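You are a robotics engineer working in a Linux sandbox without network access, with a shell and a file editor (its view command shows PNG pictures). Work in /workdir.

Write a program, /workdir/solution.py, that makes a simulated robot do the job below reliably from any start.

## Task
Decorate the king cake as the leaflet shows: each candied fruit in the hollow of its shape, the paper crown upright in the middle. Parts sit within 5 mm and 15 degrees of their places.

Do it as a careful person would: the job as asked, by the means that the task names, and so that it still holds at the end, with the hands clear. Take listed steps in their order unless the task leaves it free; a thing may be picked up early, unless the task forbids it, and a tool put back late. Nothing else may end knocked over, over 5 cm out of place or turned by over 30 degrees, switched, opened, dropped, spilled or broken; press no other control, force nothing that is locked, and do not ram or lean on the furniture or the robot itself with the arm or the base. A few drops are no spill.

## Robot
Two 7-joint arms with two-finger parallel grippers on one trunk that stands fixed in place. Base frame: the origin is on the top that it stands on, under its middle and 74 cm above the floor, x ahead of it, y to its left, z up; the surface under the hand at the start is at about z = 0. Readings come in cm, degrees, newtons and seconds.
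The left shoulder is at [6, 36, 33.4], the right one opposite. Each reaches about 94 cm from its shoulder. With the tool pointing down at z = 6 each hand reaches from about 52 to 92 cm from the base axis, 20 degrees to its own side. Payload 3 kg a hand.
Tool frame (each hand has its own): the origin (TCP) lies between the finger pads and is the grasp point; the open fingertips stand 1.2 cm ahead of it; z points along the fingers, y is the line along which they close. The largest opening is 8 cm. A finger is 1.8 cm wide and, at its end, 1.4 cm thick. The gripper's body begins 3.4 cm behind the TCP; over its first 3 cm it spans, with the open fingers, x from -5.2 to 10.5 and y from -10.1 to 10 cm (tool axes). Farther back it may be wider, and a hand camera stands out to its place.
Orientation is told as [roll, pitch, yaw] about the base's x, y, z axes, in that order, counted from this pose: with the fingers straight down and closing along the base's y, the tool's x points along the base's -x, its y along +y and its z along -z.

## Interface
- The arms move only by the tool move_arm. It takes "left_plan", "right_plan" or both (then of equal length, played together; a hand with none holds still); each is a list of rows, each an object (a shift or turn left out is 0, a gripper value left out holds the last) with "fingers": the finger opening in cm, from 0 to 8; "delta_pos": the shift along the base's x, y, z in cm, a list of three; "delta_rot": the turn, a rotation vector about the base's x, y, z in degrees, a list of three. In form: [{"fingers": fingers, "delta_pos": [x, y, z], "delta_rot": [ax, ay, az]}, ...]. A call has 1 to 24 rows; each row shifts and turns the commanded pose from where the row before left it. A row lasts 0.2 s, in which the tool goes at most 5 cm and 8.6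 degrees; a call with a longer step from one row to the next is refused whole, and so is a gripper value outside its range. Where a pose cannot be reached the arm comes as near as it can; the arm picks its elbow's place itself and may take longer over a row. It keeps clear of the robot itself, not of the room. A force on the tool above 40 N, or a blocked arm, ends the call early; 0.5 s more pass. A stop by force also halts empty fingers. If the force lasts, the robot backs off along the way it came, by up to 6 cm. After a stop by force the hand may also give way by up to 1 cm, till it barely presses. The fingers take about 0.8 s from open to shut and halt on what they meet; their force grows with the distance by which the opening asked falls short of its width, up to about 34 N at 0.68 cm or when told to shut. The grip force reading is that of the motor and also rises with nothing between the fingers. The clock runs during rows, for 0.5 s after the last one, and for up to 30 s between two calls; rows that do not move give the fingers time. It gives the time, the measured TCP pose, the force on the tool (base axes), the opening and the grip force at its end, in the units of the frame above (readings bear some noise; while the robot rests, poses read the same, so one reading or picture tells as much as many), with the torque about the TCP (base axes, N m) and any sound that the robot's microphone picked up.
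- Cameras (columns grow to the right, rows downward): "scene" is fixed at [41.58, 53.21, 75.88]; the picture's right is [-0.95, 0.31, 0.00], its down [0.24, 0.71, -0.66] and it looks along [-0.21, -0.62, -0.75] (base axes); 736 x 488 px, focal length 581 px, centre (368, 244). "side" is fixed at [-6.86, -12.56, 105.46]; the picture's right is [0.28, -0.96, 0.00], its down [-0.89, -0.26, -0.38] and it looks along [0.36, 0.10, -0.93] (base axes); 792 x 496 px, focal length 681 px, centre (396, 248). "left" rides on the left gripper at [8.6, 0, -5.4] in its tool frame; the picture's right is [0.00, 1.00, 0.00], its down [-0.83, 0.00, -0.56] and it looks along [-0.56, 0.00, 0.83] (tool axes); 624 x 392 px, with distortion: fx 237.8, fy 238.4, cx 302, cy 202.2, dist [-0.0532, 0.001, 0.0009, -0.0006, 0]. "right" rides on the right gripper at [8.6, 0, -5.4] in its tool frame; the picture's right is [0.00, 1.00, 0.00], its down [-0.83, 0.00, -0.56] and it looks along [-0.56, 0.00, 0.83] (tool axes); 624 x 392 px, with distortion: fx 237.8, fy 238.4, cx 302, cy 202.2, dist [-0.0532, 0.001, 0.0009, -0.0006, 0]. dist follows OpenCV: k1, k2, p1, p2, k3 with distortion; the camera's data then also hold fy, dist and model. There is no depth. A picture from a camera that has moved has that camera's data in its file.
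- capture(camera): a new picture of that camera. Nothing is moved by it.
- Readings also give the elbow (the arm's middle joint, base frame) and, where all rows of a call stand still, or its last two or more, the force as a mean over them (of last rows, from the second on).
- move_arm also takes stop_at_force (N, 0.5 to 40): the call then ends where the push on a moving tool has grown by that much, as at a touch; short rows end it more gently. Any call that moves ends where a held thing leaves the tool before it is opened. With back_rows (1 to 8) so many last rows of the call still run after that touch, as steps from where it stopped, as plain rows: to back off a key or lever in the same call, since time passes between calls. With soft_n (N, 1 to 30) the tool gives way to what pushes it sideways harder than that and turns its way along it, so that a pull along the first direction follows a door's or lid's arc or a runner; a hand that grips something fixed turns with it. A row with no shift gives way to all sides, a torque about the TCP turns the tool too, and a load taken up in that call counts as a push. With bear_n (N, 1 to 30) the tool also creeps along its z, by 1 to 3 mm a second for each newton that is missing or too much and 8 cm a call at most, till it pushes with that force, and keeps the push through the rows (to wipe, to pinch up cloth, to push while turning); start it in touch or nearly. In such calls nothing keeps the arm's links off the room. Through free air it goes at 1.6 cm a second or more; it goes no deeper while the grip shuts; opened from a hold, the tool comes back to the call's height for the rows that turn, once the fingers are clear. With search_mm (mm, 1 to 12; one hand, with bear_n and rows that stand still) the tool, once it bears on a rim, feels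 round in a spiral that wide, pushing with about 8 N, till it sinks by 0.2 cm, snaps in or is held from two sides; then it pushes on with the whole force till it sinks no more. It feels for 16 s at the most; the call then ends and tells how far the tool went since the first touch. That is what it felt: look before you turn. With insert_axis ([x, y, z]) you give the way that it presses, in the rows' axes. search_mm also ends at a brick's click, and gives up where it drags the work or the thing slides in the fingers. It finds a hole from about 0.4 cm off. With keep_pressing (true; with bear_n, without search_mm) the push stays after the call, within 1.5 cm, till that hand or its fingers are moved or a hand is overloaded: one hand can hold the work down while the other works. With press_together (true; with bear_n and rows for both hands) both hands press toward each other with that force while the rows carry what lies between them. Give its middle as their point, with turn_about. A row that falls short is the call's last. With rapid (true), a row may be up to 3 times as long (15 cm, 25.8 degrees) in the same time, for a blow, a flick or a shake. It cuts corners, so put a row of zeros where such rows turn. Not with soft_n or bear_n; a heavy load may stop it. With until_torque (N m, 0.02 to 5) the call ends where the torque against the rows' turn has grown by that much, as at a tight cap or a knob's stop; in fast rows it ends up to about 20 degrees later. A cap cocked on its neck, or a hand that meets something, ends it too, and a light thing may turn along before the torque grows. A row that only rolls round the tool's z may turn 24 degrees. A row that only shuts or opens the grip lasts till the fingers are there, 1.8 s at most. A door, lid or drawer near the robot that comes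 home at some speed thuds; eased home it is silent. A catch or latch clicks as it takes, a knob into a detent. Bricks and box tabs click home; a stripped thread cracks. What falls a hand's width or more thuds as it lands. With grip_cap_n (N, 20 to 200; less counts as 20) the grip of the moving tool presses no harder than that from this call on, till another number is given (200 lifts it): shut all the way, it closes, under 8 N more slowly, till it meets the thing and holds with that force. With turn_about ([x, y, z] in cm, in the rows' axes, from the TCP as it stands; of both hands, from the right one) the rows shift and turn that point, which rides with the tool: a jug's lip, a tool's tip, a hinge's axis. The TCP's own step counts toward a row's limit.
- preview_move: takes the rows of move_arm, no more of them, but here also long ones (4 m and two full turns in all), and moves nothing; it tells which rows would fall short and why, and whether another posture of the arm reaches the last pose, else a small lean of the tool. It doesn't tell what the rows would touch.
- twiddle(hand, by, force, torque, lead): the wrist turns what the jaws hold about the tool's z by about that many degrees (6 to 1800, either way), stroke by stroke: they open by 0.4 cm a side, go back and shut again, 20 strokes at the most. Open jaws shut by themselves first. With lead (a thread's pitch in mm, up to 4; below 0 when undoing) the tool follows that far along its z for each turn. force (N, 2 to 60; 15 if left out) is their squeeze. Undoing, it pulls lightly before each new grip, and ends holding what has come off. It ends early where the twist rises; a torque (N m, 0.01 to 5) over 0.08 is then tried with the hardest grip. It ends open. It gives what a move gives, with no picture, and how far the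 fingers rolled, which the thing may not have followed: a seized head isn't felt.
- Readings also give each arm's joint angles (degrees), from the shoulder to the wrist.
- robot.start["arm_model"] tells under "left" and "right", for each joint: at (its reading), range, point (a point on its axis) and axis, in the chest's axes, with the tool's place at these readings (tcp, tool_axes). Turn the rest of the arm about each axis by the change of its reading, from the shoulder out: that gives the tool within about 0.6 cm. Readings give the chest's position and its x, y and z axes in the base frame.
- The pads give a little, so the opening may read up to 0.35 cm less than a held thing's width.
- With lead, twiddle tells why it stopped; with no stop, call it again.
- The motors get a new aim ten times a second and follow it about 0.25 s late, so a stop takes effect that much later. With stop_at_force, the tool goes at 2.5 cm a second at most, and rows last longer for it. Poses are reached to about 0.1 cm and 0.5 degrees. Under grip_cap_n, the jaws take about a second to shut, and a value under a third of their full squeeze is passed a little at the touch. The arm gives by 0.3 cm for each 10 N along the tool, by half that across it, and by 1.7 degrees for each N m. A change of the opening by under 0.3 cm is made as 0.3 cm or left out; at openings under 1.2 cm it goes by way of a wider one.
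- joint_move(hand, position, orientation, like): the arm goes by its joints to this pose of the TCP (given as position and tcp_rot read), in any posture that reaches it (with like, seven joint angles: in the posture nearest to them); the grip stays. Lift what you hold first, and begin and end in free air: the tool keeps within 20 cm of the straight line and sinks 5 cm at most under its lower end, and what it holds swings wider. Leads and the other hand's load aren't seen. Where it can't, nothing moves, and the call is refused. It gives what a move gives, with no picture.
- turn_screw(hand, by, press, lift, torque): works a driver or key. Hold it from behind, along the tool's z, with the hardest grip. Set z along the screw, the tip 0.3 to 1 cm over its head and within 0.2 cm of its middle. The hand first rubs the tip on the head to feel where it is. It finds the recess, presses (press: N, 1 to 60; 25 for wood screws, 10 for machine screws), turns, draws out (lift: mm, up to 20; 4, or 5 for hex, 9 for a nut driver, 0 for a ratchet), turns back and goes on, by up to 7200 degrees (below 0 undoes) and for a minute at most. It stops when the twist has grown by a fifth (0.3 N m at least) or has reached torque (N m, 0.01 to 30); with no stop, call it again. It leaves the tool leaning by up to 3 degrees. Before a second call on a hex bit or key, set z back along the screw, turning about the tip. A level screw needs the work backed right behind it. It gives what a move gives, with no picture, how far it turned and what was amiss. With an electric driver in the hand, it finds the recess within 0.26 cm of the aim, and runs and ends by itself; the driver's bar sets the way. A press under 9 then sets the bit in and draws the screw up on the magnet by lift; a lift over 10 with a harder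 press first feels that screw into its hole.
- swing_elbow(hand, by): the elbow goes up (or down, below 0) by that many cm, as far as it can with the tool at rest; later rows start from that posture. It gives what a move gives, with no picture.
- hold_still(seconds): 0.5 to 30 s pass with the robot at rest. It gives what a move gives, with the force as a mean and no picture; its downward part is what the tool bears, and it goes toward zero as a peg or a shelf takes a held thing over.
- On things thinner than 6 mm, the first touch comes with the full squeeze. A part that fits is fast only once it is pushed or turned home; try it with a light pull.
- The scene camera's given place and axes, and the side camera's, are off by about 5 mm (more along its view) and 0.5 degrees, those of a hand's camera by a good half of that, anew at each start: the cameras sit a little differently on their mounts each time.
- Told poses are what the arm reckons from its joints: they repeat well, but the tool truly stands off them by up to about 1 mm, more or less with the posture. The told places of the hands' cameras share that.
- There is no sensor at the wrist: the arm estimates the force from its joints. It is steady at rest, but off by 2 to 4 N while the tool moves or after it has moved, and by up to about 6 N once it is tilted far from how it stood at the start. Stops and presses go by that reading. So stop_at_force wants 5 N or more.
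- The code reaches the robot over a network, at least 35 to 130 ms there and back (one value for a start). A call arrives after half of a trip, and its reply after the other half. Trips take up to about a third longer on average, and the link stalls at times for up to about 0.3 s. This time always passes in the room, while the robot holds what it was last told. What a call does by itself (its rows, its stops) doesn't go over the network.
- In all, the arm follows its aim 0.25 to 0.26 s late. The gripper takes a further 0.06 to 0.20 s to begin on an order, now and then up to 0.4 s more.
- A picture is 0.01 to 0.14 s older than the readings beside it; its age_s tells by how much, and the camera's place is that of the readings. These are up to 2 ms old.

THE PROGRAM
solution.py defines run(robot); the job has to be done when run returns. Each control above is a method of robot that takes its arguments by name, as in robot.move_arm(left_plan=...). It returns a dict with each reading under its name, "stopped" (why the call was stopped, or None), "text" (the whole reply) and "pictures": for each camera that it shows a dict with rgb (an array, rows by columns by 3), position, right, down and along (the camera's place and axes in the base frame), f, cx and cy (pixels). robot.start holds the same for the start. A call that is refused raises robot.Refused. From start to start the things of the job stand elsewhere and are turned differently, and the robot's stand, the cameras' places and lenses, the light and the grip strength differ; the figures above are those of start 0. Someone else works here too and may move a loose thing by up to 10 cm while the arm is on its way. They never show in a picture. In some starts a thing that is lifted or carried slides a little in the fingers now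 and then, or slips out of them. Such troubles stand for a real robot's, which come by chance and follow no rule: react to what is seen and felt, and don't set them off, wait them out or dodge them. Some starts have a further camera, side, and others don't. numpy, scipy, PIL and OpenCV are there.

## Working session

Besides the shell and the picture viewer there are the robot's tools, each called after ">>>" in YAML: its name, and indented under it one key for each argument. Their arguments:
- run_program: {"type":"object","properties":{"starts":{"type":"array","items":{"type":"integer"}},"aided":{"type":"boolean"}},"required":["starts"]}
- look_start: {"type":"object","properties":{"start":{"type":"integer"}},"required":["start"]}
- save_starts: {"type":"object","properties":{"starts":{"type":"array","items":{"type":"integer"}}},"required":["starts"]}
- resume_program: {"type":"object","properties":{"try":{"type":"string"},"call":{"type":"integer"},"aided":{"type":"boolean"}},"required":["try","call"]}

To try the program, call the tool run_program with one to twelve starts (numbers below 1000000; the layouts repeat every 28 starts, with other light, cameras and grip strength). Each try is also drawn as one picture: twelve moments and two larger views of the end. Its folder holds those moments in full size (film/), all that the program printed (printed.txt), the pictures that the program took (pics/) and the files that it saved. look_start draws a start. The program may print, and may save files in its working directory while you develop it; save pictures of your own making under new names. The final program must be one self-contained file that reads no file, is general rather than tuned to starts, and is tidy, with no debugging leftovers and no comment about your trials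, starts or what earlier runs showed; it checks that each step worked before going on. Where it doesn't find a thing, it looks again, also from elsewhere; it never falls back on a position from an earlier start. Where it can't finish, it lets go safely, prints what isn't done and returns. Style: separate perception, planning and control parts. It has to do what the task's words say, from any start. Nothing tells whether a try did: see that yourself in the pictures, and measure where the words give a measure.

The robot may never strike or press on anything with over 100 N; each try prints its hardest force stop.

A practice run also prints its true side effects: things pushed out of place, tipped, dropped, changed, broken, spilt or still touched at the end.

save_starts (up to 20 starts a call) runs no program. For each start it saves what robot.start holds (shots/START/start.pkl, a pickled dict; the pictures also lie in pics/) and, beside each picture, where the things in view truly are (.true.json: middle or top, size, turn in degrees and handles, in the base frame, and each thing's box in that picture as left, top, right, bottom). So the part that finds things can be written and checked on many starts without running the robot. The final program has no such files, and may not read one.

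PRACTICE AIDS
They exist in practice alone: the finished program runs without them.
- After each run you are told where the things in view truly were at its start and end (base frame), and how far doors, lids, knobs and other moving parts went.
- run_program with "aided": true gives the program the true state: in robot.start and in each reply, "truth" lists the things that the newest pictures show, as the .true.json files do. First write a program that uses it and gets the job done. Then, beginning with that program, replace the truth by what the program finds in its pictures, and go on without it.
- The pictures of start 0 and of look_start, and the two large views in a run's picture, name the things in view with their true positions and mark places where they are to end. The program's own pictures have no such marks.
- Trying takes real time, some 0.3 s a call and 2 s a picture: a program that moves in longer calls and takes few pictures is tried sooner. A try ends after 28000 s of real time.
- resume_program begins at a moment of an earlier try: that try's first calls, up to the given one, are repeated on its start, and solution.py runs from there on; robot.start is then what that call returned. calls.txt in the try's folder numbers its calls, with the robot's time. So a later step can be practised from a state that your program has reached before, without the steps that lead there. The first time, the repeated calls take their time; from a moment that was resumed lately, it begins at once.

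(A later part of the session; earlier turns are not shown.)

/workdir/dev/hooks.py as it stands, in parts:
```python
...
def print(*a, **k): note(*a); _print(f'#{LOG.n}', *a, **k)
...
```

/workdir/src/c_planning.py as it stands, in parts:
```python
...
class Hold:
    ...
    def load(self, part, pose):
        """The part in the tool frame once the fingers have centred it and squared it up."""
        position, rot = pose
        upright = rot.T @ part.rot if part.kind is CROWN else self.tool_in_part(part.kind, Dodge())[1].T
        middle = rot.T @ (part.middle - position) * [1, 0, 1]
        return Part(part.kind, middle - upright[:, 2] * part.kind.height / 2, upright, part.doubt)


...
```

View /tmp/ends.png

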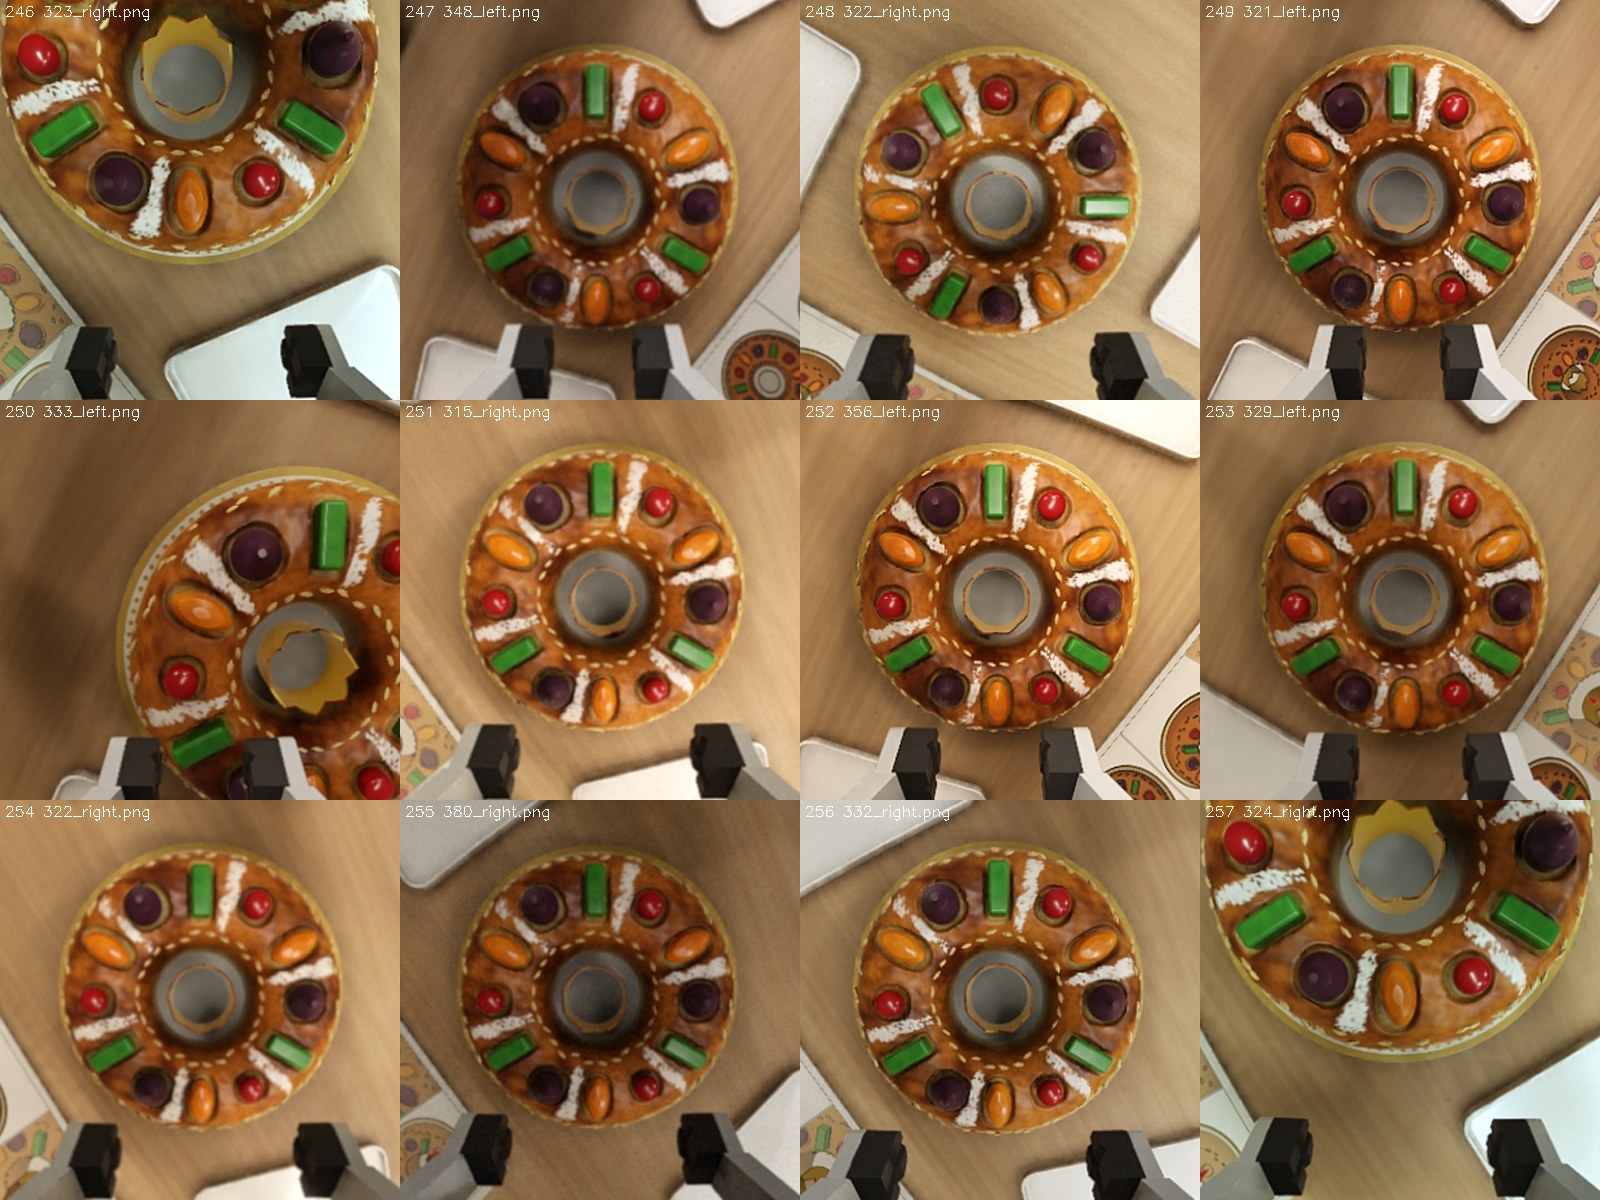

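```bash
cd /workdir && python3 - <<'E'
import numpy as np
ends={
246:((33.7,2),"o25.5,1.9,0 c40.8,-2.1 s29.6,9.0,-60 f33.8,-6.3 o37.7,9.1,61 c26.5,-2.2 s29.7,-5.1,60 f26.6,5.9 o37.9,-5.3,-59 c33.6,10.1 s41.9,2.0,1 f40.7,6.0 k33.9,2.1"),
247:((28.7,-3),"o20.5,-3.1,1 c35.8,-7.1 s24.6,4.0,-60 f28.7,-11.1 o32.7,4.0,59 c21.6,-7.2 s36.9,-3.0,0 f21.5,1.1 o32.9,-10.2,-65 c28.7,5.2 s24.7,-10.1,60 f35.9,1.0 k28.9,-3.0"),
251:((33.7,2),"o25.5,1.9,0 c40.8,-2.2 s29.6,9.1,-59 f26.7,6.1 o37.7,9.0,61 c26.5,-2.3 s41.9,2.0,1 f40.8,6.2 o37.9,-5.0,-60 c33.6,10.2 s29.6,-5.2,61 f33.9,-6.3 k33.7,2.1"),
254:((33.7,7),"o37.9,-0.1,-61 s29.6,14.0,-60 f40.9,11.1 o25.5,6.9,0 c40.9,2.8 s42.0,7.0,0 f26.7,11.0 o37.8,14.1,-120 c33.8,15.1 s29.7,0.0,-119 f33.9,-1.3 k33.7,6.9"),
257:((33.7,2),"o25.4,1.9,1 c26.7,-2.2 s29.5,9.1,-59 f40.8,6.1 o37.6,9.1,68 c40.7,-2.0 s29.6,-5.2,60 f26.5,6.1 o37.9,-5.1,-60 c33.5,10.2 s41.8,2.0,0 f33.7,-6.3 k33.7,1.9")}
for n,(c,t) in ends.items():
    D=[];A=[]
    for w in t.split():
        v=list(map(float,w[1:].split(','))); p=np.array(v[:2])-c
        if w[0]=='k': D.append(np.linalg.norm(p)); continue
        an=np.radians('sfoc'.index(w[0])*30+np.array([0,120,240])); d=np.linalg.norm(8.2*np.c_[np.cos(an),np.sin(an)]-p,axis=1)
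        D.append(d.min())
        if len(v)>2: A.append(abs((v[2]-np.degrees(an[d.argmin()])+90)%180-90))
    print(n,round(max(D),2),round(max(A)))
E
python3 - <<'E'
import glob,json,os
for s in (256,255,250):
    out=[]
    for f in sorted(glob.glob(f'/workdir/runs/063_start{s}/pics/*.json')):
        j=json.load(open(f)); p=j['position']; out.append(f"{os.path.basename(f)[:5]}({p[0]:.0f},{p[1]:.0f},{p[2]:.0f})")
    print(s,' '.join(out)); print()
E
grep -v "move_arm$\|capture$\|joint_move$" runs/063_start25[056]/calls.txt
```

```text
246 0.22 1
247 0.2 5
251 0.22 1
254 0.22 1
257 0.2 8
256 000_l(47,18,38) 000_r(54,-23,31) 000_s(11,71,69) 000_s(-7,131,110) 002_l(47,18,41) 004_r(54,-23,41) 008_s(11,71,69) 009_r(51,-35,41) 010_l(33,62,41) 011_s(-7,131,110) 013_r(32,-1,45) 017_l(33,4,34) 020_l(38,-5,28) 023_l(32,1,26) 027_r(33,-0,33) 030_r(35,4,30) 033_r(32,3,26) 037_l(31,31,30) 041_r(31,-28,30) 045_r(29,-28,17) 047_r(29,-28,12) 049_r(29,-28,9) 053_r(29,-28,17) 055_r(34,3,17) 058_r(34,2,15) 062_r(34,2,18) 067_l(32,29,17) 070_l(32,29,12) 072_l(32,29,9) 076_l(32,29,17) 078_l(34,1,17) 080_l(34,1,15) 085_l(34,1,18) 088_l(24,34,20) 091_l(24,34,14) 093_l(24,34,11) 096_l(24,34,20) 099_l(21,2,20) 101_l(21,2,17) 105_l(21,2,21) 109_l(26,27,19) 111_l(26,27,13) 113_l(26,27,10) 117_l(26,27,19) 119_l(27,14,19) 121_l(27,14,16) 126_l(27,14,20) 129_l(39,-16,16) 132_l(39,-15,10) 134_l(39,-16,8) 137_l(39,-16,16) 139_l(34,2,16) 142_l(34,2,14) 146_l(34,2,17) 152_r(34,-22,16) 154_r(34,-22,10) 156_r(34,-22,7) 160_r(34,-22,16) 162_r(33,2,16) 164_r(33,2,14) 168_r(33,2,17) 172_r(35,-24,16) 174_r(35,-24,10) 176_r(35,-24,7) 179_r(35,-24,16) 182_r(29,-14,16) 184_r(30,-14,14) 188_r(29,-14,17) 191_r(37,-28,16) 194_r(37,-27,10) 196_r(37,-28,7) 199_r(37,-28,16) 201_r(43,-2,16) 203_r(43,-2,14) 208_r(43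,-2,17) 212_l(23,32,20) 214_l(23,32,14) 217_l(23,32,11) 220_l(23,31,20) 222_l(24,10,20) 224_l(24,10,17) 228_l(24,10,21) 231_l(36,-19,16) 233_l(36,-19,10) 235_l(36,-19,7) 238_l(36,-19,16) 240_l(45,5,16) 242_l(45,5,14) 247_l(45,5,17) 250_l(32,27,16) 252_l(32,27,10) 254_l(32,27,7) 257_l(32,27,16) 260_l(19,2,16) 262_l(19,2,14) 266_l(19,2,17) 269_l(28,33,19) 271_l(28,33,13) 273_l(28,33,10) 277_l(28,32,19) 279_l(28,13,19) 281_l(28,13,16) 285_l(28,13,20) 288_r(33,0,30) 292_r(28,-38,20) 294_r(28,-37,13) 296_r(28,-38,11) 305_r(28,-38,17) 310_r(34,-39,26) 313_r(28,-38,20) 315_r(28,-38,13) 317_r(28,-38,11) 321_r(28,-37,20) 324_r(28,-3,20) 326_r(28,-3,14) 330_r(28,-3,21) 332_r(33,0,30)

255 000_l(43,23,36) 000_r(45,-15,41) 000_s(30,72,72) 000_s(-7,12,136) 002_l(43,23,41) 004_r(45,-15,41) 008_s(30,72,72) 009_r(51,-35,41) 010_l(37,54,41) 011_s(-7,12,136) 013_r(32,-1,45) 017_l(33,4,33) 020_l(38,-5,28) 023_l(32,1,26) 028_r(32,-0,33) 031_r(35,4,29) 034_r(32,3,26) 039_l(32,33,30) 044_r(32,-28,30) 048_r(43,-22,13) 051_r(43,-22,7) 053_r(43,-22,4) 057_r(43,-22,13) 059_r(43,18,13) 061_r(43,18,10) 066_r(43,18,14) 074_l(26,27,19) 077_l(27,27,13) 079_l(27,27,10) 083_l(27,27,19) 085_l(35,0,19) 087_l(35,0,16) 092_l(35,0,20) 096_l(17,31,20) 098_l(17,31,15) 100_l(17,31,12) 104_l(17,31,20) 108_l(34,-41,20) 111_l(34,-40,13) 119_r(32,-38,19) 123_r(37,-48,13) 125_r(37,-47,7) 128_r(37,-47,4) 131_r(37,-47,13) 133_r(36,2,13) 135_r(35,2,11) 143_l(25,3,24) 146_l(21,-23,17) 148_l(21,-23,12) 150_l(21,-23,9) 154_l(21,-23,17) 156_l(26,-12,18) 158_l(26,-12,15) 162_l(26,-12,18) 166_l(24,24,20) 168_l(24,24,14) 170_l(24,24,11) 173_l(23,24,20) 175_l(27,13,20) 177_l(27,13,17) 182_l(27,13,21) 187_r(48,-29,16) 189_r(48,-29,10) 191_r(48,-29,7) 194_r(48,-29,16) 196_r(51,2,16) 198_r(50,2,14) 203_r(50,2,17) 206_r(47,-24,16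) 208_r(47,-24,10) 210_r(47,-24,7) 215_r(47,-24,16) 217_r(42,-8,16) 219_r(42,-8,14) 223_r(42,-8,17) 229_l(38,-27,16) 231_l(38,-27,10) 233_l(38,-27,8) 238_l(38,-27,16) 240_l(48,2,16) 242_l(48,2,14) 246_l(48,2,17) 250_l(19,25,20) 252_l(19,25,15) 254_l(19,25,12) 258_l(19,25,20) 260_l(25,8,21) 262_l(25,8,18) 266_l(25,8,22) 269_l(23,-32,17) 271_l(23,-32,12) 273_l(23,-32,9) 277_l(23,-32,17) 279_l(39,-9,18) 281_l(39,-9,15) 285_l(39,-9,19) 289_l(26,36,20) 291_l(26,35,14) 293_l(26,35,11) 297_l(26,35,20) 299_l(31,13,20) 301_l(31,13,18) 305_l(31,13,21) 309_l(23,33,20) 311_l(23,33,15) 313_l(23,33,12) 317_l(23,33,20) 319_l(25,-0,21) 321_l(25,-0,18) 325_l(25,-0,22) 330_r(33,0,29) 337_r(13,-6,13) 339_r(13,-6,6) 341_r(13,-5,4) 345_r(13,-5,13) 347_r(44,-20,13) 349_r(44,-20,6) 355_r(32,-24,20) 359_l(39,-29,20) 361_l(39,-28,13) 363_l(39,-28,11) 368_l(39,-28,20) 370_l(39,-3,20) 372_l(39,-3,14) 376_l(39,-3,21) 380_r(33,0,29)

250 000_l(54,16,32) 000_r(42,-21,40) 000_s(50,69,72) 000_s(3,1,106) 002_l(54,16,41) 004_r(42,-21,41) 008_s(50,69,72) 009_r(51,-35,41) 010_l(37,54,41) 011_s(3,1,106) 013_r(32,-1,45) 017_l(32,4,34) 020_l(38,-5,28) 023_l(32,1,26) 028_r(33,-0,33) 031_r(35,4,29) 034_r(32,3,26) 039_l(32,33,30) 044_r(32,-28,30) 051_l(41,-22,17) 053_l(41,-22,12) 056_l(41,-22,9) 059_l(41,-22,17) 062_l(42,16,17) 064_l(42,16,15) 068_l(42,16,18) 072_l(31,27,17) 074_l(31,27,12) 077_l(31,27,9) 080_l(31,27,17) 082_l(34,1,17) 085_l(34,1,15) 089_l(34,1,18) 093_l(21,30,20) 095_l(21,30,14) 097_l(21,30,11) 101_l(21,30,20) 103_l(21,2,20) 105_l(21,2,17) 111_l(25,3,23) 114_l(20,-23,16) 117_l(20,-23,10) 119_l(20,-23,7) 122_l(20,-23,16) 124_l(33,2,16) 127_l(33,2,14) 131_l(33,2,17) 134_l(27,23,19) 137_l(27,24,13) 139_l(27,23,10) 142_l(27,24,19) 144_l(27,14,19) 146_l(27,14,16) 151_l(27,14,20) 155_r(32,-22,16) 158_r(32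,-22,10) 160_r(32,-22,7) 163_r(32,-22,16) 165_r(26,-13,16) 167_r(26,-13,14) 173_r(29,-7,23) 176_r(32,-14,16) 179_r(32,-14,10) 181_r(32,-14,7) 185_r(32,-14,16) 187_r(26,-4,16) 189_r(25,-4,13) 194_r(25,-4,17) 199_l(22,26,20) 202_l(22,26,14) 204_l(22,26,11) 208_l(22,26,20) 210_l(23,9,20) 212_l(23,9,17) 217_l(23,9,21) 220_l(38,-26,16) 222_l(38,-26,10) 224_l(38,-26,7) 229_l(38,-26,16) 231_l(47,-0,16) 233_l(47,-0,14) 237_l(47,-0,17) 240_l(33,-18,14) 242_l(33,-18,9) 244_l(33,-18,6) 248_l(33,-18,14) 250_l(43,7,14) 252_l(43,7,12) 256_l(43,7,15) 260_l(31,39,17) 262_l(31,39,12) 264_l(31,39,9) 268_l(31,39,17) 270_l(32,17,18) 272_l(32,17,15) 277_l(32,17,18) 280_l(25,32,19) 282_l(25,32,13) 284_l(25,32,10) 288_l(25,32,19) 290_l(22,2,19) 292_l(22,2,16) 297_l(22,2,20) 301_r(33,0,30) 306_r(50,-29,18) 308_r(50,-29,11) 310_r(50,-29,9) 317_r(50,-29,18) 321_r(26,6,18) 323_r(26,6,12) 328_r(26,6,19) 330_r(33,0,30) 333_l(25,3,23)

runs/063_start256/calls.txt:268 322.8 s hold_still
runs/063_start256/calls.txt:271 325.2 s hold_still
```

```bash
cd /workdir && sed -n 258,285p runs/063_start256/calls.txt | tr '\n' ';'; echo; sed -n 34,48p runs/063_start250/calls.txt | tr '\n' ';'; echo; sed -n 56,70p runs/063_start255/calls.txt | tr '\n' ';'; python3 - <<'E'
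import cv2,numpy as np
fs=['063_start256/pics/296_right','063_start256/pics/305_right','063_start256/pics/310_right','063_start255/pics/108_left','063_start255/pics/111_left','063_start255/pics/119_right']
ims=[cv2.resize(cv2.imread(f'/workdir/runs/{f}.png'),(520,330)) for f in fs]
cv2.imwrite('/tmp/ev.png',np.vstack([np.hstack(ims[:3]),np.hstack(ims[3:])]))
E
```

```text
258 312.8 s move_arm;259 312.9 s capture;260 315.2 s move_arm;261 315.3 s capture;262 316.2 s move_arm;263 317.5 s move_arm;264 318.5 s move_arm;265 319.5 s move_arm;266 320.6 s move_arm;267 321.5 s move_arm;268 322.8 s hold_still;269 323.8 s move_arm;270 323.9 s capture;271 325.2 s hold_still;272 326.0 s move_arm;273 327.4 s joint_move;274 327.5 s capture;275 330.9 s move_arm;276 332.2 s joint_move;277 332.3 s capture;278 333.9 s move_arm;279 334.0 s capture;280 336.7 s move_arm;281 336.8 s capture;282 337.8 s move_arm;283 339.1 s move_arm;284 340.6 s move_arm;285 340.7 s capture;
34 65.9 s joint_move;35 65.9 s capture;36 73.7 s joint_move;37 75.0 s move_arm;38 84.0 s joint_move;39 85.8 s joint_move;40 85.9 s capture;41 88.4 s move_arm;42 88.5 s capture;43 90.9 s move_arm;44 91.0 s capture;45 92.2 s move_arm;46 93.8 s move_arm;47 93.8 s capture;48 96.2 s joint_move;
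56 101.9 s move_arm;57 103.6 s joint_move;58 105.3 s joint_move;59 105.4 s capture;60 107.5 s move_arm;61 107.6 s capture;62 110.7 s move_arm;63 110.7 s capture;64 111.9 s move_arm;65 113.5 s move_arm;66 113.5 s capture;67 115.8 s joint_move;68 115.9 s capture;69 117.1 s move_arm;70 117.2 s capture;
```

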